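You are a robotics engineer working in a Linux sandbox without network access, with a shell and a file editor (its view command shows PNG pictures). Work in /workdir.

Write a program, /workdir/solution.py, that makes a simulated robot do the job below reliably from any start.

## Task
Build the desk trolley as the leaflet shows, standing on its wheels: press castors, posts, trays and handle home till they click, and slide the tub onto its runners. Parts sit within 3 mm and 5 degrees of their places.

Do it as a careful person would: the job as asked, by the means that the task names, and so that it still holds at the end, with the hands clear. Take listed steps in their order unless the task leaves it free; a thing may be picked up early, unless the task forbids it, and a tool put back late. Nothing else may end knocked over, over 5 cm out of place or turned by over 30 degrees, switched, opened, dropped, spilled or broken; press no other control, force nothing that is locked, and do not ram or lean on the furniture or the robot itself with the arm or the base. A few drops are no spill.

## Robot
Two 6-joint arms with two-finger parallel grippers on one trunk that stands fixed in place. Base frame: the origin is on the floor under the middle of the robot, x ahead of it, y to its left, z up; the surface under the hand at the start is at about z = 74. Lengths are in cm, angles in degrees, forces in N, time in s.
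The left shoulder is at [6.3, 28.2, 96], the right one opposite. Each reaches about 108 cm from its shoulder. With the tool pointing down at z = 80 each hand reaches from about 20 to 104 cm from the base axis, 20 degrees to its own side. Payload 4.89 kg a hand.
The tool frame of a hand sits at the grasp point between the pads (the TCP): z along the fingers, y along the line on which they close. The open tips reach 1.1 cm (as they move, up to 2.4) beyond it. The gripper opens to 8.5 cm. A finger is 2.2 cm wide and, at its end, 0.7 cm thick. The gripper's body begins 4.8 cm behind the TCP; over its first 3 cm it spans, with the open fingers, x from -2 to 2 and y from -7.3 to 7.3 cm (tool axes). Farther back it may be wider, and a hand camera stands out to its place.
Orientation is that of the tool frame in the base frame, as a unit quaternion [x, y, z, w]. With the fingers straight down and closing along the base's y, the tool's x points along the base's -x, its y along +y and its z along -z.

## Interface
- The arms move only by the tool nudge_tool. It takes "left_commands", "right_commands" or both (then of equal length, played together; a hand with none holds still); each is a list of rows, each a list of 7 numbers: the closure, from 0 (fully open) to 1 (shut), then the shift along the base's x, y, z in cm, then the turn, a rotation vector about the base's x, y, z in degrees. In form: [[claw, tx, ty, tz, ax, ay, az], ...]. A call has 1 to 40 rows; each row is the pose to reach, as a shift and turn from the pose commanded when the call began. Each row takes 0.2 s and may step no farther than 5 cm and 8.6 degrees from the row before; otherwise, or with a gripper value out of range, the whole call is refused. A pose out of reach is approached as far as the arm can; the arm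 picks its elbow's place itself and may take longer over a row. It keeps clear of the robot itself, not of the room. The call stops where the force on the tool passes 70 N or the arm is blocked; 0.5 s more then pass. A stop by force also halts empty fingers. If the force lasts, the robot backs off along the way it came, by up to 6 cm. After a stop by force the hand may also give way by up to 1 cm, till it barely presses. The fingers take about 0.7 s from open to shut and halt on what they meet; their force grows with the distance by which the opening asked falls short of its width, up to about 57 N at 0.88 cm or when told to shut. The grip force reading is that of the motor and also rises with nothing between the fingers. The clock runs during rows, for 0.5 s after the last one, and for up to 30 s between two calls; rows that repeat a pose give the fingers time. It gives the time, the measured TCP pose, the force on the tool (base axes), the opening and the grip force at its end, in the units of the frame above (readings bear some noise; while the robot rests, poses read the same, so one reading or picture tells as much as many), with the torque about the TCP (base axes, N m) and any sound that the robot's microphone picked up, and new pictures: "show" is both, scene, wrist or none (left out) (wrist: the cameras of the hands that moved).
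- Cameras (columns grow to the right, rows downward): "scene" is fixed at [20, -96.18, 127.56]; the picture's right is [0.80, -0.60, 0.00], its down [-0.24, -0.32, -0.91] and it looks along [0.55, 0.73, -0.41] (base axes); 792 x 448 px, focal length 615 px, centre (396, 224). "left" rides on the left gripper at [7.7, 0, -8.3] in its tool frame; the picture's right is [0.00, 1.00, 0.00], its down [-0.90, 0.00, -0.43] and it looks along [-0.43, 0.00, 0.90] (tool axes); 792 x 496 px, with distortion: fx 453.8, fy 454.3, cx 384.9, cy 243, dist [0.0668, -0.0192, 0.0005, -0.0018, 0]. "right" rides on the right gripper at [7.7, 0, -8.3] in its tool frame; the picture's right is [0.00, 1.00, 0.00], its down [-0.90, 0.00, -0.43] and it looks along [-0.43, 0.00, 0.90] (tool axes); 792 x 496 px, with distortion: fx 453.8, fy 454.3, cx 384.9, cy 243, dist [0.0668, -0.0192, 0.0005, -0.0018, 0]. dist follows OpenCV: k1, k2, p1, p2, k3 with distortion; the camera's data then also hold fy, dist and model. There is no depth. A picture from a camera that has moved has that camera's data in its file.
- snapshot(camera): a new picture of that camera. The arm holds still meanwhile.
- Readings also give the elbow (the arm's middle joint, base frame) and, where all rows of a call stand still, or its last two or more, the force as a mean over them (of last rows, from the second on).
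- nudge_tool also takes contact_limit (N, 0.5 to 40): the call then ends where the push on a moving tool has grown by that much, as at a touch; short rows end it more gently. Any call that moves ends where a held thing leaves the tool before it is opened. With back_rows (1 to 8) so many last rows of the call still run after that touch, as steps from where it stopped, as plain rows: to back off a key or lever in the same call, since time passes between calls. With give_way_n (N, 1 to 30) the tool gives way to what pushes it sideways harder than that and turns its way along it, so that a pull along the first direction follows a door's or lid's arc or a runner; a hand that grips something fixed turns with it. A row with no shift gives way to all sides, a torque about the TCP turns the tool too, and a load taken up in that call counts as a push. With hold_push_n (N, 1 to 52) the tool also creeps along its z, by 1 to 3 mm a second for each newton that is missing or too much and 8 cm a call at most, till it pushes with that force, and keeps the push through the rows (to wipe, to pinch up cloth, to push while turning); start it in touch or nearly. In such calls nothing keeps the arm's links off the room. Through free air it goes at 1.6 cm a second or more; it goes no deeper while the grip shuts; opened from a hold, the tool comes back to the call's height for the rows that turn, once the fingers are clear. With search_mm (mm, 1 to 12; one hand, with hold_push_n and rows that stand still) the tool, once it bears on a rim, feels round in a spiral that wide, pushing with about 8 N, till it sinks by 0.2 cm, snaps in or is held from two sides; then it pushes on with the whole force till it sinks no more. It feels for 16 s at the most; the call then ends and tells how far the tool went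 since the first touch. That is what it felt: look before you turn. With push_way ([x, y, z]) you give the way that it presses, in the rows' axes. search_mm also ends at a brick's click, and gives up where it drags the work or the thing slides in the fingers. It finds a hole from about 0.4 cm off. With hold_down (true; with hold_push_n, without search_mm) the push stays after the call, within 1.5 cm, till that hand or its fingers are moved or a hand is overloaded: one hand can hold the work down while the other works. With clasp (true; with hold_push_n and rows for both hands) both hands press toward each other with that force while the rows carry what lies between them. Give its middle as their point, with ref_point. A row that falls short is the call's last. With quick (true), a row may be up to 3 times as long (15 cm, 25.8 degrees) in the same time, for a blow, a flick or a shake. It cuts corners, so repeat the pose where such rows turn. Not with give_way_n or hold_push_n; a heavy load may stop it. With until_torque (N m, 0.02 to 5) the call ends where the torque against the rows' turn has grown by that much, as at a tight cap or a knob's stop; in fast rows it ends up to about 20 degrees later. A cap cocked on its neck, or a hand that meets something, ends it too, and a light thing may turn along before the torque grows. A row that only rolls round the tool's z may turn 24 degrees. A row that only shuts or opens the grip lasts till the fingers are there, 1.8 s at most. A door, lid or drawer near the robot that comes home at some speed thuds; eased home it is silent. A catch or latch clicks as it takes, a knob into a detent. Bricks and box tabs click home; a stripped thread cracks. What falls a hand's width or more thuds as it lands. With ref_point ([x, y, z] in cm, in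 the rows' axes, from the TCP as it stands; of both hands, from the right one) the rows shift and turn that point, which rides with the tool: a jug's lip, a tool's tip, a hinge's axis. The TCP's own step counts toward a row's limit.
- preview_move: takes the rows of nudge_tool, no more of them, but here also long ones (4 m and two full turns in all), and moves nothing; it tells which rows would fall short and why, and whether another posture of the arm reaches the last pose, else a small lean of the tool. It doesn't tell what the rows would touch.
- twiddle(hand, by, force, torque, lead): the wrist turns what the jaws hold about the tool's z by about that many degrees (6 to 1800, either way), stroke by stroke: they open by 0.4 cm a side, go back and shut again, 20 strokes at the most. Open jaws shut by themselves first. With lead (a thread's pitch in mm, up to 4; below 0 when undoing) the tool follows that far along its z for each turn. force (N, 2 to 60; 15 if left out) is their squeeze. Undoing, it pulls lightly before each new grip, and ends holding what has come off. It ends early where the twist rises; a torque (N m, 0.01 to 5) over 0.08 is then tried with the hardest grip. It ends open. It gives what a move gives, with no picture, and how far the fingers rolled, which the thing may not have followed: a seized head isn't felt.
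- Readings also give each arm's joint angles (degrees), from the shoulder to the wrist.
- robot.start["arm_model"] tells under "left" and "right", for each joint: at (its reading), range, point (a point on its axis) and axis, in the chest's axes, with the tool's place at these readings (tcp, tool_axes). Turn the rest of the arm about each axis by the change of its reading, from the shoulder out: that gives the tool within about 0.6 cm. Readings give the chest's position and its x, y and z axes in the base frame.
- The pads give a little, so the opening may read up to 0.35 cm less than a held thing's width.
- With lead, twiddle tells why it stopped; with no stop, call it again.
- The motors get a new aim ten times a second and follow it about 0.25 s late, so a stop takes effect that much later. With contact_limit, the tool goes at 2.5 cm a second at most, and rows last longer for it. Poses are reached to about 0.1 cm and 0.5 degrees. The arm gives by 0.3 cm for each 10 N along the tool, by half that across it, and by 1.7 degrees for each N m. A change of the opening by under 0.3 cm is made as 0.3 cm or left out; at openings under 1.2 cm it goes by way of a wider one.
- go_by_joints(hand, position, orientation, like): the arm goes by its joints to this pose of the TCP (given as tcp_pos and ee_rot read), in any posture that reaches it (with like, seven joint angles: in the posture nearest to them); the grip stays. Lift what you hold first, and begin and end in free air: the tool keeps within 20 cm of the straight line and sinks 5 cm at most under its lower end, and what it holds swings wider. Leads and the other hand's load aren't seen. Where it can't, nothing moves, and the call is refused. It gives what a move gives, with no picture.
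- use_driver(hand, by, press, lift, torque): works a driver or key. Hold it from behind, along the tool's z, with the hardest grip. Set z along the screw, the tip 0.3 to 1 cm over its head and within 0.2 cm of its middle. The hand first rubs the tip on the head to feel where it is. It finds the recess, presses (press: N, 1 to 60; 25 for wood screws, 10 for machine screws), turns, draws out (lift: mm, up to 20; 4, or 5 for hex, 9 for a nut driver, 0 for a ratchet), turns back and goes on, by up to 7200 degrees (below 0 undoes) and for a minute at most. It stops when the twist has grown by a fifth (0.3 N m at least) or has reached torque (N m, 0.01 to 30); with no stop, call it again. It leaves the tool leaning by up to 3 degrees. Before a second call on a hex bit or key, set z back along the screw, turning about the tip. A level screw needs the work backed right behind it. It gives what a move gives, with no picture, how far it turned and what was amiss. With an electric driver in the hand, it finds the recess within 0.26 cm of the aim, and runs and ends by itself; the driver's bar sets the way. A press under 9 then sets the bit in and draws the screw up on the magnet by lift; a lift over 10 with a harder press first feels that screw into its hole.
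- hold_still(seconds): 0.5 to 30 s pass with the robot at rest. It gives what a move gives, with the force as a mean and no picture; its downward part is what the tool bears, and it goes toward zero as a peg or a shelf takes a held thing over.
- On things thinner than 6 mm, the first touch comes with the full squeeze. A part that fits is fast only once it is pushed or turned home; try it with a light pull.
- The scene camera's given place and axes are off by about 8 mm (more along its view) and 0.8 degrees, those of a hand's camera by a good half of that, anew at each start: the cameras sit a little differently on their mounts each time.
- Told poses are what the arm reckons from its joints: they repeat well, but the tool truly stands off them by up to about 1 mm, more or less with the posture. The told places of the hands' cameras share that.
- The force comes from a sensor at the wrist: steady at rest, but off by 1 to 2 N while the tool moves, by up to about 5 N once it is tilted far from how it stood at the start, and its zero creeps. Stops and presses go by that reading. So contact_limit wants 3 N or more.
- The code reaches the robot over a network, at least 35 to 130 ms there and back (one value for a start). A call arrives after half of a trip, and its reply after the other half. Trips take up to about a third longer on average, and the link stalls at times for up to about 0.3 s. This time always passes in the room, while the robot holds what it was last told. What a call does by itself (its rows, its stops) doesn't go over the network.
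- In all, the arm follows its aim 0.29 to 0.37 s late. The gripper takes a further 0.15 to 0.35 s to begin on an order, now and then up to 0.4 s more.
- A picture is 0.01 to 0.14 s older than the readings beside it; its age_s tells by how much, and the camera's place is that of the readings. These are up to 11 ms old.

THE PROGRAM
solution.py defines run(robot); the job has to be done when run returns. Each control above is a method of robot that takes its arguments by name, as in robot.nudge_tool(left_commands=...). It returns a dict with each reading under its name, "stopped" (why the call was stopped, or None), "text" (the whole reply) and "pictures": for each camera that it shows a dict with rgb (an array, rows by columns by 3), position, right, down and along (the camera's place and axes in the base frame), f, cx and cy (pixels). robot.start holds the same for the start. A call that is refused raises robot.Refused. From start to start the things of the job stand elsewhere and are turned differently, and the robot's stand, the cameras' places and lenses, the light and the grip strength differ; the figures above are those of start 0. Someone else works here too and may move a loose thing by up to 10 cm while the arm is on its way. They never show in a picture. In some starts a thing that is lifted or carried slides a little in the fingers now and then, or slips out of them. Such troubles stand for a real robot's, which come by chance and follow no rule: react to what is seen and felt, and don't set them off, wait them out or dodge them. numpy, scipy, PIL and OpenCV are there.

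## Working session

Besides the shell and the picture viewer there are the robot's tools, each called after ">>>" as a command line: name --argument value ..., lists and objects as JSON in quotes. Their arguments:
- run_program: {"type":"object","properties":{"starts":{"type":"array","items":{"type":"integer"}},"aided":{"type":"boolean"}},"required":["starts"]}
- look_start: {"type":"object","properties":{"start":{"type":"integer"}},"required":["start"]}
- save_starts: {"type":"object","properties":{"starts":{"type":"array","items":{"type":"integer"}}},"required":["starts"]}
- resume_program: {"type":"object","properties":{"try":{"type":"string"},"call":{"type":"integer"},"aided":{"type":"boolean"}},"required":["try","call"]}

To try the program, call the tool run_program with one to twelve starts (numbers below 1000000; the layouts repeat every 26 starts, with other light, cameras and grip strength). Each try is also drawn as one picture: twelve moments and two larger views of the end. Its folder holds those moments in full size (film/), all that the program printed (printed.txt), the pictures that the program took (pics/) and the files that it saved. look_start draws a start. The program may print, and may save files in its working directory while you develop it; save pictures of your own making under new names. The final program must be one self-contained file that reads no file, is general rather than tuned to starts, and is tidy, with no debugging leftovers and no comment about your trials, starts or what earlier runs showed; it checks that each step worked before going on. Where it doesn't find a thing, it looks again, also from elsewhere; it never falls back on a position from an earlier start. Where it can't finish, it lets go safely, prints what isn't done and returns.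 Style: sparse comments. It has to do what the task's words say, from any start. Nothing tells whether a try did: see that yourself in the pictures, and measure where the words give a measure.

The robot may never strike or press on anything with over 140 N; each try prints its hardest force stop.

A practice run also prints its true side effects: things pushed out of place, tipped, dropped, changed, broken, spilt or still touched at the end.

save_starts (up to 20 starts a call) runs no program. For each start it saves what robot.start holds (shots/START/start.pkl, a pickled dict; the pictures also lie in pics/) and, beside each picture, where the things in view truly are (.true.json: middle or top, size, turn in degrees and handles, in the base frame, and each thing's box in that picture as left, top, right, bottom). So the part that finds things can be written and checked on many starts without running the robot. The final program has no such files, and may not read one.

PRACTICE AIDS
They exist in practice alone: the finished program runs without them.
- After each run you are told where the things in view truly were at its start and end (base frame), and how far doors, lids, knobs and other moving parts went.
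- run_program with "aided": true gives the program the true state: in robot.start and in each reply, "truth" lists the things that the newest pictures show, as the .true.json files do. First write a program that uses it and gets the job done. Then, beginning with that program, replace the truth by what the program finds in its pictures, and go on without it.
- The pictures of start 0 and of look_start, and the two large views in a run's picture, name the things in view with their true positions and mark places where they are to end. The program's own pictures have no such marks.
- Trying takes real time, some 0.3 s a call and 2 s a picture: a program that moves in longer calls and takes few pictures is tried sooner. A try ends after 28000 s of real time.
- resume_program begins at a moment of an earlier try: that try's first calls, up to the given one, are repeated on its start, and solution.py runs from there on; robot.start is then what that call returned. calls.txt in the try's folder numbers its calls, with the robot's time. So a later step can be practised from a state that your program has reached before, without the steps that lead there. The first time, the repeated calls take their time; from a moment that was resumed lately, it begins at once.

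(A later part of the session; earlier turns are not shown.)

```bash
cd /workdir && cat src/g_find.py
```

```text
# ---------------------------------------------------------------- finding things

CELL = 0.4
TRUSTED = 0.4
PLAN = np.moveaxis(np.mgrid[44:128:CELL, -88:66:CELL], 0, -1)


def share(views, P, colours, ignore=(), known=()):
    """For each point: in how many views it has one of the colours, and in how many it can be judged."""
    points = P.reshape(-1, 3).astype(np.float32)
    hits, seen = np.zeros((2, len(points)), np.float32)
    among = lambda kinds: np.isin(np.arange(HIDDEN + 1), kinds)
    for view in views:
        uv = view.project(points)
        inside = np.nonzero(view.within(uv))[0]
        u, v = np.rint(uv[inside]).astype(int).T
        label = view.shown()[v, u]
        for thing in known:
            outline = view.project(thing.corners(0.2))
            lo, hi = outline.min(0), outline.max(0)
            k = np.nonzero(among(thing.colours)[label] & (u > lo[0]) & (u < hi[0]) & (v > lo[1]) & (v < hi[1]))[0]
            if len(k):
                eye, Q = apply(inv(thing.T), view.eye), apply(inv(thing.T), points[inside[k]])
                depth = np.where(among(colours)[label[k]], 3, 1)[:, None]
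                label[k[thing.crate.hides(eye, eye + depth * (Q - eye), 0.2)]] = HIDDEN
        hits[inside] += among(colours)[label]
        seen[inside] += ~among((HIDDEN, *ignore))[label]
    return hits.reshape(P.shape[:-1]), seen.reshape(P.shape[:-1])


def level(height):
    return np.dstack([PLAN, np.full(PLAN.shape[:2], TABLE + height)])


def solidity(views, P, colours, ignore=(), known=()):
    hits, seen = share(views, P, colours, ignore, known)
    return (hits / (seen + 0.4)) ** 2


def open_table(table, leaflet):
    """The cells of the plan where a loose part can be."""
    x, y = np.moveaxis(PLAN, 2, 0)
    free = (x > table.edge - 2) & (y > table.sides[0] + 1) & (y < table.sides[1] - 1) & (x < min(table.edge + 55, 114))
    depth, side, _ = np.moveaxis(apply(inv(leaflet.T), level(1)), 2, 0)
    return free & ((depth < -0.5) | (np.abs(side) > leaflet.bounds[1][1]))


def disc(radius):
    n = int(radius / CELL)
    kernel = (np.hypot(*np.mgrid[-n:n + 1, -n:n + 1]) * CELL <= radius).astype(np.float32)
    return kernel / kernel.sum()


def peaks(values, least, spacing, most):
    values, found = values.copy(), []
    while len(found) < most and values.max() > least:
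        found.append(PLAN[np.unravel_index(values.argmax(), values.shape)])
        values[np.linalg.norm(PLAN - found[-1], axis=2) < spacing] = 0
    return found


def beyond(size, yaw):
    """For the cells round a turned rectangle: how far outside it they lie."""
    n = int((np.hypot(*size) / 2 + 2.5) / CELL)
    grid = np.moveaxis(np.mgrid[-n:n + 1, -n:n + 1], 0, -1) * CELL
    return (np.abs(grid @ turn(Z, yaw)[:2, :2]) - np.array(size) / 2).max(2)


def find_rectangles(views, size, height, colours, most, known=(), ignore=(BLACK,)):
    """Poses on the table at which a rectangle of that colour stands out from what is around it."""
    hits, seen = share(views, level(height), colours, ignore, known)
    grey = share(views, level(height), (GREY,), known=known)[0]
    inside, around = (2 * hits - seen) / (seen + 0.1), (seen - 2 * (hits + grey)) / (seen + 0.1)
    yaws, scores = np.arange(0, 180, 5), []
    for yaw in yaws:
        out = beyond(size, yaw)
        kernels = [k.astype(np.float32) / k.sum() for k in ((out < 0) & (out > -3.5), (out > 0.3) & (out < 2))]
        scores.append(cv2.filter2D(inside, -1, kernels[0]) + cv2.filter2D(around, -1, kernels[1]))
    best, way = np.max(scores, 0), np.argmax(scores, 0)
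    return [flat(*xy, TABLE, yaws[way[tuple(np.rint((xy - PLAN[0, 0]) / CELL).astype(int))]])
            for xy in peaks(best, 0.75, min(size), most)]


@functools.lru_cache(4096)
def depth_along(shape, up):
    return shape.bounds(across(up).T)[0][2]


def lowest(shape, R):
    return depth_along(shape, tuple(R[2].round(3)))


def resting(shape, T, height=0.0):
    return pose(T[:3, :3], (*T[:2, 3], TABLE + height - lowest(shape, T[:3, :3])))


def best_views(views, thing, most, others=()):
    """The views that show most of the thing, and largest."""
    P = apply(thing.T, thing.core)
    worth = [view.sees(P, others).mean() ** 2 / np.linalg.norm(view.eye - thing.middle) for view in views]
    return [views[k] for k in np.argsort(worth)[::-1][:most] if worth[k] > 0.1 * max(worth)]


def best_fit(views, thing, poses, spread, others=(), most=3):
    """Fits the thing from each of the poses, and gives the fit that agrees best with the views."""
    thing = Thing(thing.name, thing.shape, poses[0], thing.colours)
    views = best_views(views, thing, most, others)
    pivot = (thing.bounds[0] + thing.bounds[1]) / 2
    fits = [Fit(thing.shape, T, spread, thing.colours, pivot=pivot) for T in poses]
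    return max((adjust(views, [fit], COARSE, others=others) for fit in fits if views), key=lambda fit: fit.score,
               default=fits[0])


def bodies(things, but=None):
    """What may hide a thing from a camera."""
    return [thing.body for thing in things if thing is not but and thing.name not in ("table", "leaflet")]


def presence(views, thing, others=()):
    """The share of the thing that has its colour in the views."""
    P = apply(thing.T, thing.core)
    hits = seen = 0
    for view in views:
        u, v = np.rint(view.project(P[view.sees(P, others)])).astype(int).T
        hits, seen = hits + np.isin(view.label[v, u], thing.colours).sum(), seen + len(u)
    return hits / (seen + 0.5)


def confirm(views, thing, spread, others=(), plan=COARSE):
    """Fits the thing from where it is thought to be; tells whether it is there."""
    views, before = best_views(views, thing, 4, others), thing.T
    if views:
        fit_from = lambda T, plan: adjust(views, [Fit(thing.shape, T, spread, thing.colours, pivot=np.mean(thing.bounds, 0))],
                                          plan, others=others)
        fit = fit_from(before, plan)
        if 0.2 < fit.score < 0.68:
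            fit = max([fit] + [fit_from(shifted(fit.T, 0.3 * way), FINE) for way in (X, Y, -X, -Y)], key=lambda fit: fit.score)
        thing.T = fit.T
        if fit.score > TRUSTED and presence(views, thing, others) > 0.65:
            return True
    thing.T = before
    return False


def search(views, thing, points, xy, radius, rotations, heights, most, known):
    """Resting poses near xy that put the thing's points where the views have its colour."""
    size, middle = 0.3, points.mean(0)
    half = radius + np.linalg.norm(points - middle, axis=1).max() + 2 * size
    corner = np.array([xy[0] - half, xy[1] - half, TABLE])
    turned = (points - middle) @ rotations.transpose(0, 2, 1)
    lift = np.array([-lowest(thing.shape, R) + R[2] @ middle for R in rotations])
    turned[:, :, 2] += lift[:, None]
    count = np.ceil(np.array([2 * half, 2 * half, turned[:, :, 2].max() + max(heights)]) / size).astype(int) + 2
    voxels = corner + size * np.moveaxis(np.indices(count), 0, -1)
    views = sorted(views, key=lambda view: -view.sees(voxels[::9, ::9, 4].reshape(-1, 3)).mean())[:7]
    solid = gaussian_filter(solidity(views, voxels, thing.colours, (), known), 0.8).ravel()
    steps = np.arange(-int(radius / size), int(radius / size) + 1, 1 + (radius > 2))
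    shifts = np.array(list(itertools.product(steps, steps, np.rint(np.array(heights) / size).astype(int))))
    strides = np.array([count[1] * count[2], count[2], 1])
    found = []
    for R, up, cells in zip(rotations, lift, np.rint((turned + (half, half, 0)) / size).astype(int) @ strides):
        scores = solid[cells + (shifts @ strides)[:, None]].sum(1)
        found.append((scores.max(), pose(R, (*xy, TABLE + up) + size * shifts[scores.argmax()] - R @ middle)))
    chosen = []
    for _, T in sorted(found, key=lambda pair: -pair[0])[:150]:
        if len(chosen) < most and all(apart(T, other)[1] > 28 for other in chosen):
            chosen.append(T)
    return chosen


LYING = [0.6, 0.6, 0.02, 0.05, 0.05, 4]
UPRIGHT = [0.4, 0.4, 0.02, 0.05, 0.05, 0.01]
LOOSE = [0.6, 0.6, 0.4, 8, 8, 8]
UPSIDE_DOWN = pose(turn(X, 180))


def find_table(views):
    """The table top as far as it is blue, and the leaflet that stands on it."""
    hits, seen = share(views, level(0), (BLUE,), (BLACK,))
    blue = cv2.morphologyEx((hits > 0.6 * seen).astype(np.uint8), cv2.MORPH_OPEN, np.ones((5, 5), np.uint8)) > 0
    if blue.sum() * CELL ** 2 < 1000:
        raise Trouble("the table is not in view")
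    edge = np.median(PLAN[blue.argmax(0), 0, 0][blue.any(0)]) - CELL / 2
    right, left = np.percentile(PLAN[blue][:, 1], (0.3, 99.7))
    table = Thing("table", Shape().box((edge, right - 60, TABLE - 8), (edge + 90, left + 60, TABLE), 0), np.eye(4), ())
    table.edge, table.sides = edge, (right, left)
    covered = (hits <= 0.15 * seen).astype(np.float32)
    inside = (PLAN[..., 0] > edge + 20) & (PLAN[..., 1] > right + 20) & (PLAN[..., 1] < left - 20)
    feet = [(PLAN[-1, 0, 0], 0.0, 0.0)]
    for yaw in range(-24, 25, 2):
        kernel = (beyond((12, 40), yaw) < 0).astype(np.float32)
        full = cv2.filter2D(covered, -1, kernel / kernel.sum(), borderType=cv2.BORDER_REPLICATE)
        spots = PLAN[inside & (full > 0.985)]
        if len(spots):
            feet.append((*spots[spots[:, 0] < spots[:, 0].min() + 0.5].mean(0), yaw))
    x, y, yaw = min(feet)
    T = flat(x, y, TABLE, yaw) @ pose(turn(Y, 28), -6 * X)
    return [table, Thing("leaflet", Shape().box((0, -23, -1), (14, 23, 33), 0), T, (GREY, CREAM, BLACK))]


def tray_poses(tray, T):
    ends = [T, T @ flat(0, 0, 0, 180)][:1 + (tray.name == "top")]
    return [resting(tray.shape, T @ side) for T in ends for side in (UPSIDE_DOWN, np.eye(4))[:1 + (tray.name != "base")]]


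def find_trays(views, trays, known=(), spread=LYING, most_views=3):
    """Gives each tray the outline that it fits best."""
    spots = find_rectangles(views, (20.9, 13.9), 2.2, (CREAM,), len(trays) + 1, known)
    others = bodies(known)
    fits = [[best_fit(views, tray, tray_poses(tray, T), spread, others, most_views) for T in spots] for tray in trays]
    for choice in sorted(itertools.permutations(range(len(spots)), len(trays)),
                         key=lambda choice: -sum(row[k].score for row, k in zip(fits, choice)))[:1]:
        return [row[k] for row, k in zip(fits, choice)]
    return []


def find_tub(views, tub, known):
    fits = [best_fit(views, tub, [resting(tub.shape, T @ flat(0, 0, 0, yaw) @ side) for yaw in (0, 90)
                                  for side in (np.eye(4), UPSIDE_DOWN)], LYING, bodies(known))
            for T in find_rectangles(views, (12.6, 12.6), 3.5, (CREAM,), 2, known)]
    return max(fits, key=lambda fit: fit.score, default=None)


BLOCKS = ((20.0, 10.4, 1.8), (11.5, 11.1, 1.6), (15.5, 5.0, 1.8))


def find_block(views, size, known):
    """One of the wooden holders that the small parts came in, as a list."""
    x, y, z = size
    for T in find_rectangles(views, (x, y), z, (WOOD,), 1, known, (BLACK, CREAM)):
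        block = Thing("holder", Shape().box((-x / 2, -y / 2, 0), (x / 2, y / 2, z)), T, (WOOD,))
        block.T = best_fit(views, block, [T, T @ flat(0, 0, 0, 90)][:1 + (x < 1.3 * y)], LYING, bodies(known), 5).T
        block.size = size
        return [block]
    return []


def find_racked_posts(views, rack, known):
    holes = [apply(rack.T, (x, y, BLOCKS[0][2])) for x in (-7.5, -2.5, 2.5, 7.5) for y in (-2.7, 2.7)]
    posts = [Thing("post", post_shape(), pose(None, hole)) for hole in holes]
    posts = [post for post in posts if presence(views, post, bodies(known)) > 0.6]
    return [post for post in posts if confirm(views, post, UPRIGHT, bodies(known + posts, post))]


def spun(axes, step):
    return np.array([turn(Z, yaw) @ R for yaw in range(0, 360, step) for R in axes])


HALF_HANDLE = np.array([(0, 5.7, -0.7), (0, 5.7, 0.2), *LEG, (2.37, 2.8, 4.71), (2.37, 0.9, 4.71)])
SEARCHES = {
    "handle": (np.vstack([HALF_HANDLE, HALF_HANDLE @ MIRROR]),
               spun([turn(X, roll) @ turn(Y, tilt) for tilt in range(-135, 91, 15) for roll in (-14, 0, 14)], 10)),
    "post": (np.arange(-0.7, 8.3, 0.8)[:, None] * Z, spun([turn(Y, tilt) for tilt in (0, 70, 90, 110)], 10)),
    "castor": (np.array([AXLE + side * Y + turn(Y, a) @ (1.2 * X) for side in (-1.1, 1.1) for a in range(0, 360, 45)]
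                        + [z * Z for z in (-0.9, -0.6, -0.3, 0, 0.3, 0.7)] * 2),
               spun([turn(Y, 52.3), turn(Y, -85)] + [turn(X, tilt) for tilt in (-90, -66, 66, 90)], 15))}


def fit_loose(views, thing, xy, radius, known):
    """The pose of a small part that lies near xy, on the table or on something low."""
    points, rotations = SEARCHES[thing.name]
    poses = search(views, thing, points, xy, radius, rotations, (0, 0.9, 1.7, 2.6), 5, known)
    return best_fit(views, thing, poses, LOOSE, bodies(known), 4)


def find_slender(views, thing, known, free):
    """The handle, or a post that lies about."""
    solid = free * np.maximum.reduce([solidity(views, level(z), (CREAM,), (), known) for z in (0.9, 2.2, 3.6, 6.3)])
    fits = []
    for xy in peaks(cv2.filter2D((solid > 0.4) * solid, -1, disc(6)), 0.015, 8, 3):
        fits.append(fit_loose(views, thing, xy, 3.6, known))
        if fits[-1].score > 0.55:
            break
    return max(fits, key=lambda fit: fit.score, default=None)


def find_castors(views, known, free, most):
    solid = [solidity(views, level(z), (BLACK,), (GREY,), known) for z in (1.6, 3.3, 4.3)]
    solid = free * np.maximum.reduce([cv2.filter2D(k, -1, disc(1.3)) for k in solid])
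    found = []
    for xy in peaks(solid, 0.2, 2.6, most + 3):
        if len(found) < most and all(math.dist(xy, apply(other.T, AXLE)[:2]) > 2.2 for other in found):
            castor = Thing("castor", castor_shape(), colours=(BLACK, GREY))
            fit = fit_loose(views, castor, xy, 1.3, known)
            castor.T = fit.T
            if fit.score > 0.4 and all(math.dist(apply(fit.T, AXLE), apply(other.T, AXLE)) > 2.3 for other in found):
                found.append(castor)
    return found
```

```bash
cd /workdir && cat src/h_look.py
```

```text
# ---------------------------------------------------------------- taking stock

KIT = {"castor": 4, "post": 8, "shelf": 1, "top": 1, "handle": 1, "tub": 1}
SHAPES = {"castor": castor_shape(), "post": post_shape(), "shelf": tray_shape("shelf"), "top": tray_shape("top"),
          "handle": handle_shape(), "tub": tub_shape()}
SWIVEL = Shape().rod(0 * Z, (WHEELS_HIGH - STUB - 0.1) * Z, 2.4, 0, (0, 0))
STANDING = [0.5, 0.5, 0.08, 0.1, 0.1, 2]


def new_part(name, T=None):
    return Thing(name, SHAPES[name], T, (BLACK, GREY) if name == "castor" else (CREAM,))


class Looker(Mover):
    """Keeps track of the loose parts, and of the trolley, whose axes are those of its base."""

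    def __init__(self, robot):
        super().__init__(robot)
        self.trolley = Thing("base", tray_shape("base"))
        self.wanted = dict(KIT)
        self.table = self.leaflet = None
        self.holders, self.wheel_seats = [], []

    def parts(self, *names):
        return [thing for thing in self.things if thing.name in (names or KIT)]

    @property
    def upright(self):
        return self.trolley.T[2, 2] > 0

    def levelled(self, T):
        """The trolley's pose as it must be on the table: on its wheels, or on its rim."""
        level = flat(*T[:2, 3], TABLE + WHEELS_HIGH, heading(T[:3, 0]))
        return level if T[2, 2] > 0 else shifted(level, (RIM - WHEELS_HIGH) * Z) @ UPSIDE_DOWN

    def sweep(self, scatter=0.0):
        """Pictures of the whole table from above."""
        views = []
        for arm, ys in ((self.right, (-8, -32, -56)), (self.left, (-6, 14, 34))):
            self.park(self.other(arm))
            self.spread(arm, OPEN)
            for x, y, pitch in [(70, y, 4) for y in ys] + [(97, y, 24) for y in ys[::-1]]:
                point = (x, y, TABLE) + scatter * self.random.uniform(-1, 1, 3)
                poses = [self.drawn_in(arm, sighting(point, distance, 0.5 * arm.bearing(point), pitch))
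                         for distance in (44, 49, 54)]
                free = self.clearance(arm, poses) > 1.5
                if free.any():
                    self.travel(arm, poses[int(free.argmax())])
                    views.append(self.look(arm))
        return views

    def circle(self, arm, point):
        """Pictures of one spot from many sides, with the hand rolled both ways."""
        views = []
        for distance, yaw, pitch, roll in ((30, 0, 15, 0), (29, 0, 20, 85), (27, 40, 42, 0), (23, 0, 40, 0),
                                           (27, -40, 42, 0), (29, 0, 20, -85), (25, 0, 0, 0)):
            poses = [sighting(point, distance + back, arm.bearing(point) + yaw, pitch + more, roll)
                     for back in (0, 4, 8) for more in (0, 8, 16, 24)]
            free = self.clearance(arm, poses) > 1.5
            if free.any():
                self.travel(arm, poses[int(free.argmax())])
                views.append(self.look(arm))
        return views

    def calibrate(self):
        """Finds how the hand cameras sit on their mounts, from pictures of the trays."""
        room = Thing("room", Shape().box((45, -95, 60), (130, 70, 86), 0).box((90, -50, 60), (130, 35, 90), 0)
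                     .box((96, -50, 60), (130, 35, 102), 0), np.eye(4))
        self.things = [room]
        trays = [self.trolley, new_part("shelf"), new_part("top")]
        for scatter in (0, 4, 4):
            wide = self.sweep(scatter)
            found = find_trays(wide, trays, (), [0.6, 0.6, 0.8, 0.05, 0.05, 4], 1)
            if found:
                break
        else:
            raise Trouble("the three trays are not in view")
        for tray, fit in zip(trays, found):
            tray.T = resting(tray.shape, fit.T)
        room.reshape(Shape().box((45, -95, 60), (130, 70, 85), 0))
        self.things = [room, find_table(wide)[1]]
        close = []
        for arm in (self.left, self.right):
            self.park(self.other(arm))
            close += self.circle(arm, self.trolley.middle)
        self.align_cameras(trays, wide, close)
        self.table, self.leaflet = find_table(wide)
        self.things = [self.table, self.leaflet, self.trolley]
        self.take_stock(wide + close)

    def align_cameras(self, trays, wide, close):
        mounts = [Mount(arm.camera) for arm in self.arms]
        fits = [tray.fit([1, 1, 0.02, 0.05, 0.05, 3]) for tray in trays]
        for fit, tray in zip(fits, trays):
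            fit.views = wide + close if tray is self.trolley else best_views(wide, tray, 4)
        adjust(wide + close, fits, ((30, True), (22, True)) + COARSE + FINE[2:], mounts)
        for fit, tray in zip(fits, trays):
            tray.T = fit.T
        if fits[0].score < TRUSTED:
            raise Trouble("the cameras don't agree on the base")

    def find_trolley(self, views):
        trolley = self.trolley
        trolley.T = self.levelled(trolley.T)
        others = bodies(self.things, trolley)
        if confirm(views, trolley, STANDING, others):
            return
        tiers = 2 - self.wanted["shelf"] - self.wanted["top"]
        sides = [np.eye(4)] * (not self.wanted["castor"]) + [UPSIDE_DOWN] * (self.wanted["post"] == KIT["post"])
        fits = []
        for side in sides:
            height = self.levelled(side)[2, 3] - TABLE + (2.2 + TIER * tiers) * (side[2, 2] > 0)
            for T in find_rectangles(views, (20.9, 13.9), height, (CREAM,), 3, self.parts("shelf", "top", "tub")):
                poses = [self.levelled(T @ flat(0, 0, 0, yaw) @ side) for yaw in (0, 180)]
                poses.sort(key=lambda T: apart(T, trolley.T)[1])
                fits.append(best_fit(views, trolley, poses[:1 + (tiers == 2)], LYING, others))
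        fits = [fit for fit in fits if fit.score > TRUSTED]
        if not fits:
            raise Trouble("the trolley is not in view")
        trolley.T = max(fits, key=lambda fit: fit.score - apart(fit.T, trolley.T)[0] / 100).T

    def take_stock(self, views):
        """Checks the things that are known against the views, and seeks the parts that are missing."""
        for thing in self.holders + self.parts():
            if not confirm(views, thing, LYING, bodies(self.things, thing)):
                self.things.remove(thing)
        self.holders = [thing for thing in self.holders if thing in self.things]
        self.find_trolley(views)
        missing = lambda name: self.wanted[name] - len(self.parts(name))
        known = lambda: self.things[1:]
        trays = [new_part(name) for name in ("shelf", "top") if missing(name)]
        for tray, fit in zip(trays, find_trays(views, trays, known()) if trays else ()):
            self.note(tray.name, fit)
        if missing("tub"):
            self.note("tub", find_tub(views, new_part("tub"), known()))
        for size in BLOCKS:
            if all(holder.size != size for holder in self.holders):
                found = find_block(views, size, known())
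                self.holders += found
                self.things += found
                if found and size == BLOCKS[0]:
                    self.things += find_racked_posts(views, found[0], known())[:max(missing("post"), 0)]
        free = open_table(self.table, self.leaflet)
        for name in ("handle", "post"):
            while missing(name) > 0 and self.note(name, find_slender(views, new_part(name), known(), free)):
                pass
        if missing("castor") > 0:
            wheels = [Thing("wheel", SWIVEL, self.trolley.T @ seat, (BLACK, GREY)) for seat in self.wheel_seats]
            self.things += find_castors(views, known() + wheels, free, missing("castor"))

    def note(self, name, fit):
        if fit and fit.score > TRUSTED:
            self.things.append(new_part(name, fit.T))
            return True

    def watch(self, arm, P, but=None, eyes=(), pitches=(38, 52, 64, 75), distances=(23, 29, 36)):
        """A picture with the points in sight, taken from another side than the eyes."""
        centre = P.mean(0)
        poses = np.array([sighting(centre, distance, arm.bearing(centre) + yaw, pitch)
                          for distance in distances for pitch in pitches for yaw in range(-105, 106, 15)])
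        lenses = (poses @ LENS)[:, :3, 3]
        cost = arm.strain(poses) + np.linalg.norm(lenses - centre, axis=1) / 20
        cost += np.linalg.norm(poses[:, :3, 3] - arm.T[:3, 3], axis=1) / 80
        for eye in eyes:
            cost += 1.5 * (unit(lenses - centre) @ unit(eye - centre)) ** 2
        other = self.other(arm)
        things = self.around(arm, [] if other.grasp else [other])
        screens = [(inv(thing.T), thing) for thing in things if thing is not but and thing is not self.table]
        best = np.inf, None
        for k in np.argsort(cost):
            if cost[k] >= best[0]:
                break
            hidden = np.zeros(len(P), bool)
            for back, thing in screens:
                eye, Q = apply(back, lenses[k]), apply(back, P)
                if thing.crate.hides(eye, Q).any():
                    hidden |= thing.shape.hides(eye, Q)
            if cost[k] + 3 * hidden.mean() < best[0] and self.clearance(arm, poses[[k]], things, care=4)[0] > 3:
                best = cost[k] + 3 * hidden.mean(), poses[k]
        if best[1] is None:
            raise Trouble("there is no free place to look from")
        self.travel(arm, best[1])
        return self.look(arm)

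    def nearer(self, thing):
        return min(self.arms, key=lambda arm: math.dist(arm.shoulder, thing.middle))

    def inspect(self, thing):
        """Finds from close by how a small part lies."""
        arm, views = self.nearer(thing), []
        for pitches in ((10, 25, 40), (45, 58), (45, 58)):
            views.append(self.watch(arm, apply(thing.T, thing.core), thing, [view.eye for view in views], pitches,
                                    (19, 24, 31) if thing.name == "castor" else (23, 29, 36)))
        rest = [other for other in self.things[1:] if other is not thing]
        if thing.name != "castor" and confirm(views, thing, LOOSE, bodies(rest)):
            return
        fit = fit_loose(views, thing, thing.middle[:2], 1.5, rest)
        thing.T = fit.T
        if not confirm(views, thing, LOOSE, bodies(rest), FINE):
            raise Trouble(f"the {thing.name} is not where it was")

    def locate_trolley(self, arm):
        self.trolley.T = self.levelled(self.trolley.T)
        corners = apply(self.trolley.T, CORNERS)
        view = self.watch(arm, corners, self.trolley, pitches=(15, 28, 40), distances=(29, 34, 40))
        if not confirm([view], self.trolley, STANDING, bodies(self.things, self.trolley)):
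            raise Trouble("the trolley is not where it was")
```

```bash
cd /workdir && cat src/i_grasp.py
```

```text
# ---------------------------------------------------------------- taking hold

class Grasp:
    """A tool pose in a part's axes. A castor held by its wheel swings, so it has other such poses later."""

    def __init__(self, T, width, opening, cost=0.0, later=None):
        self.T, self.width, self.opening, self.cost = T, width, opening, cost
        self.swings, self.later = bool(later), later or [(0.0, T)]


def jaws(point, closing, lean, depth, way=-Z):
    """The tool pose that has the point between its pads, depth beyond the TCP."""
    R = frame(way, closing) @ turn(Y, -lean)
    return pose(R, point - depth * R[:, 2])


def fan(point, closing, leans, depths, width, opening, cost=0.0, way=-Z, fussy=1 / 60):
    """Grasps that share a closing line; the first lean and depth are the best."""
    return [Grasp(jaws(point, side * closing, lean, depth, way), width, opening,
                  cost + fussy * abs(lean - leans[0]) + 0.4 * abs(depth - depths[0]))
            for side in (1, -1) for lean in leans for depth in depths]


def castor_grasps():
    grasps = []
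    for side, depth, opening in itertools.product((Y, -Y), (1.3, 1.8, 2.3), (4.2, 3.4)):
        later = [(abs(lean - 25) / 80, jaws(AXLE, side, lean, depth)) for lean in (25, 10, 40, -10, -25)]
        grasps += [Grasp(jaws(AXLE, side, lean, depth), WHEEL_WIDTH, opening, 0.6 * depth - 0.4 * opening + 0.9, later)
                   for lean in range(0, 360, 12)]
    return grasps + fan(AXLE + 0.05 * X, X, (45, 35, 55, -35, -45, -55), (1.2, 1.7, 2.2), 3.1, 4.6, 1.0, fussy=0)


def post_grasps():
    return [grasp for spin in range(0, 180, 15) for below, cost in ((1.2, 0), (2.6, 0.5))
            for grasp in fan((POST - below) * Z, turn(Z, spin) @ Y, (30, 20, 40, 50, 58), (0, 0.8, 1.6, 2.3), 2.0, 3.6, cost)]


def wall_grasps(point, closing, cost=0.0):
    return fan(np.array(point), closing, (10, -5, 25, -20, 35, -35, 45), (1.7, 2.1, 2.5), WALL, 3.0, cost, fussy=1 / 120)


def tray_grasps():
    long = [((x, k * (WALL_Y - WALL / 2), 1.4), Y, abs(x) / 15) for k in (1, -1) for x in (-5, -2.5, 0, 2.5, 5)]
    short = [((k * (WALL_X - WALL / 2), y, 1.4), X, 1.0) for k in (1, -1) for y in (-1.5, 0, 1.5)]
    return [grasp for spot in long + short for grasp in wall_grasps(*spot)]


def bar_grasps(rolls, leans, places, depths):
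    return [grasp for roll in rolls for y in places
            for grasp in fan(BAR + y * Y, turn(Y, roll) @ X, leans, depths, 1.58, 3.4, abs(y) / 8, turn(Y, roll) @ -Z, 1 / 120)]


def handle_grasps():
    legs = [grasp for side in (np.eye(3), MIRROR)
            for grasp in fan((LEG[1] + LEG[2]) / 2 @ side, Y, range(0, 360, 15), (1.0, 1.7, 2.1, 2.4), 1.6, 3.4, 0.3, fussy=0)]
    return legs + bar_grasps(range(0, 360, 15), (0, 20, -20, 35, -35, 48, -48), (0, 2.5, -2.5), (1.0, 1.7, 2.1, 2.4))


def base_grasps():
    """Over the floor and the rim of a long side, from beside it."""
    return [grasp for k in (1, -1) for x in (0, 2, -2)
            for grasp in fan(np.array([x, k * (WALL_Y - 1.5), RIM / 2]), Z, (0, 12, -12, 24, -24, 36, -36), (1.2, 1.7),
                             2.55, 4.6, abs(x) / 5, -k * Y)]


def touches(point, width, way=-Z):
    """The fingertips a little above a point, ready to press it."""
    return [Grasp(jaws(point - (0.7 + 1.1 * abs(np.sin(np.radians(lean)))) * way, turn(Z, spin) @ Y, lean, fingertip(width), way),
                  width, width, abs(lean) / 25) for spin in range(0, 360, 15) for lean in (0, 8, 16, 25)]


def nudges(way):
    """Tool poses with the open fingertips at the tub's wall, to push it that way."""
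    for lean, side in itertools.product(np.radians((40, 50, 30)), (-X, X)):
        cos, sin = np.cos(lean), np.sin(lean)
        yield jaws(1.4 * Z - TUB_WALL * way - 1.1 * (cos * way + sin * Z), side * way[1], 0, fingertip(4.5), sin * way - cos * Z)


GRASPS = {"castor": castor_grasps(), "post": post_grasps(), "shelf": tray_grasps(), "top": tray_grasps(),
          "handle": handle_grasps(), "base": base_grasps(),
          "tub": [grasp for k in (1, -1) for x in (0, 2, -2) for grasp in wall_grasps((x, k * 5.9, 2.4), Y, abs(x) / 6)]}
BACK = (0, 1.5, 3, 6)


def slant(poses):
    """A cost for tools that don't point down."""
    return (np.degrees(np.arccos(np.clip(-poses[:, 2, 2], -1, 1))) / 60) ** 2


Plan = collections.namedtuple("Plan", "cost arm grasp hold goal")


class Handler(Looker):
    """Takes things up and puts them down."""

    def choose(self, thing, grasps, goals=None, arms=None, extra=(), held=False):
        """The easiest free grasp with which the thing can be set into one of the goals, given as (cost, pose)."""
        @functools.cache
        def tightness(arm, key, width, placing):
            T = np.frombuffer(key).reshape(4, 4)
            poses = [backed(T, by) for by in BACK] + [shifted(T, up * Z) for up in (1.5, 4)]
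            room = self.clearance(arm, poses, self.around(arm, [self.other(arm), thing]) + list(extra), width, 1.0).min()
            if room > 0 and not placing:
                room = min(room, self.clearance(arm, poses[:len(BACK)], [thing], width, 1.0).min())
            return np.inf if room < 0.17 else 2 * max(0.6 - room, 0)

        key = lambda T: (T.round(3) + 0.0).tobytes()
        picks = thing.T @ np.array([grasp.T for grasp in grasps])
        options = []
        for arm in arms or self.arms:
            first = np.array([grasp.cost for grasp in grasps]) + (0 if held else arm.strain(picks) + slant(picks))
            options += [(cost, arm, k) for k, cost in enumerate(first) if cost < 5]
        best = Plan(np.inf, None, None, None, None)
        for cost, arm, k in sorted(options, key=lambda option: option[0]):
            if cost >= best.cost:
                break
            grasp, ends = grasps[k], [(0.0, grasps[k].T, None)]
            if goals:
                ends = [(a + b, hold, j) for a, hold in grasp.later for j, (b, _) in enumerate(goals)]
                tools = np.array([goals[j][1] @ hold for _, hold, j in ends])
                more = np.array([end[0] for end in ends]) + arm.strain(tools) + slant(tools)
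                ends = [(more[n], *ends[n][1:]) for n in np.argsort(more) if cost + more[n] < best.cost]
            if ends and not held:
                cost += tightness(arm, key(picks[k]), grasp.opening, False)
            for more, hold, j in ends:
                if cost + more >= best.cost:
                    break
                total = cost + more + (tightness(arm, key(goals[j][1] @ hold), grasp.opening, True) if goals else 0)
                if total < best.cost:
                    best = Plan(total, arm, grasp, hold, j)
        return best if best.arm else None

    def approach(self, arm, thing, grasp, spread):
        """Brings the open fingers round the thing, after a last look at it."""
        self.spread(arm, grasp.opening)
        self.travel(arm, backed(thing.T @ grasp.T, BACK[-1]))
        if not confirm([self.look(arm)], thing, spread, bodies(self.things, thing)):
            raise Trouble(f"the {thing.name} is not where it was")
        other = self.other(arm)
        if other.load is thing:
            other.hold = inv(other.T) @ thing.T
        T = thing.T @ grasp.T
        if self.clearance(arm, [backed(T, by) for by in BACK], width=grasp.opening, care=1).min() < 0:
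            raise Trouble(f"there is no room for the fingers at the {thing.name}")
        if not (self.settle(arm, backed(T, 4)) and self.slide(arm, T, 0.8, 6) and apart(arm.T, T)[0] < 0.3):
            self.slide(arm, backed(T, BACK[-1]))
            raise Trouble(f"the fingers didn't get to the {thing.name}")

    def seize(self, arm, thing, grasp, spread):
        self.approach(arm, thing, grasp, spread)
        self.close(arm, thing, grasp)

    def close(self, arm, thing, grasp):
        arm.grasp = grasp
        self.spread(arm, 0)
        if abs(arm.width - grasp.width) > 0.2 + 0.06 * grasp.width:
            self.let_go(arm)
            raise Trouble(f"the fingers missed the {thing.name}")

    def take(self, arm, thing, grasp):
        spread = [0.3, 0.3, 0.1, 1, 1, 3] if thing.name == "castor" or self.other(arm).load else [0.4, 0.4, 0.08, 0.3, 0.3, 2]
        self.seize(arm, thing, grasp, spread)
        arm.load, arm.hold, arm.held_width = thing, inv(arm.T) @ thing.T, arm.width
        arm.lay = thing.T[:3, :3]

    def pick(self, arm, thing, grasp):
        self.take(arm, thing, grasp)
        self.shift(arm, 4 * Z, 1.5)

    def let_go(self, arm):
        grasp, arm.grasp, arm.load = arm.grasp, None, None
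        self.spread(arm, grasp.opening)
        ways = [backed(arm.aim, 6), shifted(arm.aim, 6 * Z), shifted(backed(arm.aim, 4), 4 * Z)]
        rooms = [self.clearance(arm, course(arm.side, arm.aim, T, 1.0), width=arm.gap).min() for T in ways]
        self.slide(arm, ways[int(np.argmax(np.array(rooms) + (0.2, 0, 0)))], 2.0)

    def set_down(self, arm, T):
        """Lowers the load to that pose, or till it touches, and lets go."""
        goal = T @ inv(arm.hold)
        self.travel(arm, shifted(goal, 3.5 * Z))
        self.slide(arm, goal, 0.35, 5)
        self.relax(arm)
        arm.load.T = T
        self.let_go(arm)

    def put_aside(self, arm, avoid=()):
        """Lays the load on a free spot of the table, the way that it lay before."""
        thing = arm.load
        lay = pose(arm.lay, -arm.lay @ np.mean(thing.bounds, 0))
        spots = [(x, y) for x in self.table.edge + np.arange(9, 34, 3.0) for y in np.arange(-48, 36, 3.0)]
        spots = sorted(spots, key=lambda xy: math.dist(xy, thing.middle[:2]))
        things = self.things[1:] + list(avoid)
        for least in (4.0, 2.5, 1.0):
            goals = []
            for xy, yaw in itertools.product(spots, (0, 45, -45, 90, -90, 180)):
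                T = resting(thing.shape, flat(*xy, 0, yaw) @ lay)
                if room_for(thing, [T], things, 5)[0] > least:
                    goals.append((abs(yaw) / 300 + math.dist(xy, thing.middle[:2]) / 60, T))
                if len(goals) == 60:
                    break
            grasp = Grasp(inv(arm.hold), arm.grasp.width, arm.grasp.opening)
            plan = goals and self.choose(thing, [grasp], goals, [arm], held=True)
            if plan:
                return self.set_down(arm, goals[plan.goal][1])
        raise Trouble(f"there is no free spot for the {thing.name}")

    def hand_over(self, giver, grasps, goals):
        """Passes the load to the other hand, in a grasp that serves one of the goals."""
        taker, thing = self.other(giver), giver.load
        plans = [self.choose(thing, [grasp], goals, [taker], held=True) for grasp in grasps]
        places = np.tile(np.eye(4), (6000, 1, 1))
        places[:, :3, :3] = Rotation.random(len(places), self.random).as_matrix()
        places[:, :3, 3] = self.random.uniform((self.table.edge + 10, -45, 84), (self.table.edge + 22, 30, 112), (len(places), 3))
        gives = places @ inv(giver.hold)
        first = giver.strain(gives) + slant(gives) + (places[:, 2, 3] - TABLE) / 20
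        options = []
        for plan in filter(None, plans):
            takes = places @ plan.grasp.T
            cost = first + plan.cost + taker.strain(takes) + slant(takes)
            options += [(cost[k], k, plan) for k in np.argsort(cost)[:150] if np.isfinite(cost[k])]
        rest = self.around(giver, [taker, thing])
        for _, k, plan in sorted(options, key=lambda option: option[0])[:1500]:
            give, take = [backed(gives[k], by) for by in BACK], [backed(places[k] @ plan.grasp.T, by) for by in BACK]
            if (self.clearance(giver, give, rest).min() > 2.5 and self.clearance(taker, take, rest, 3.4).min() > 2.5
                    and self.clearance(taker, take, giver.things(give[0], 3.4), 3.4).min() > 0.8
                    and self.clearance(giver, give, taker.things(take[0], 3.4), 3.4).min() > 0.8):
                break
        else:
            raise Trouble(f"there is no room to pass the {thing.name} on")
        self.travel(giver, gives[k])
        self.measure(giver)
        self.take(taker, thing, plan.grasp)
        taker.lay = giver.lay
        self.let_go(giver)
        return plan

    def measure(self, arm, spots=(), helps=1):
        """Finds afresh how the load sits in the hand and, with spots on it to watch, where the trolley stands."""
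        helper, thing = self.other(arm), arm.load
        P = apply(thing.T, thing.core[::1 + len(thing.core) // 12])
        P = np.vstack([P, *itertools.islice(itertools.cycle(spots), len(P) // 2)])
        self.pause()
        views = [self.look(arm)]
        if helps == 1:
            views.append(self.watch(helper, P, thing, [views[0].eye]))
        for _ in range(helps if helps > 1 else 0):
            views.append(self.watch(helper, P, thing, [view.eye for view in views[1:]], (64, 75, 84)))
        swings = arm.grasp.swings
        if swings:
            thing.T = thing.T @ about_axle(arm.swing)
        pivot = AXLE if swings else apply(inv(arm.hold), 1.2 * Z)
        fits = [thing.fit([0.3, 0.06, 0.3, 2.5, 8 if swings else 4, 1.5], axes=arm.T[:3, :3], pivot=pivot)]
        if len(spots):
            self.trolley.T = self.levelled(self.trolley.T)
            fits.append(self.trolley.fit(STANDING))
        others = bodies([other for other in self.things if other not in (thing, self.trolley)[:len(fits)]])
        adjust(views, fits, COARSE, unpinned(views[1:]), others)
        if min(fit.score for fit in fits) < TRUSTED:
            raise Trouble(f"the {thing.name} or the trolley is not where it was")
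        for body, fit in zip((thing, self.trolley), fits):
            body.T = fit.T
        if swings:
            arm.swing = np.degrees(np.arctan2(-thing.T[2, 0], thing.T[2, 2]))
            thing.T = thing.T @ about_axle(-arm.swing)
        arm.hold = inv(arm.T) @ thing.T
```

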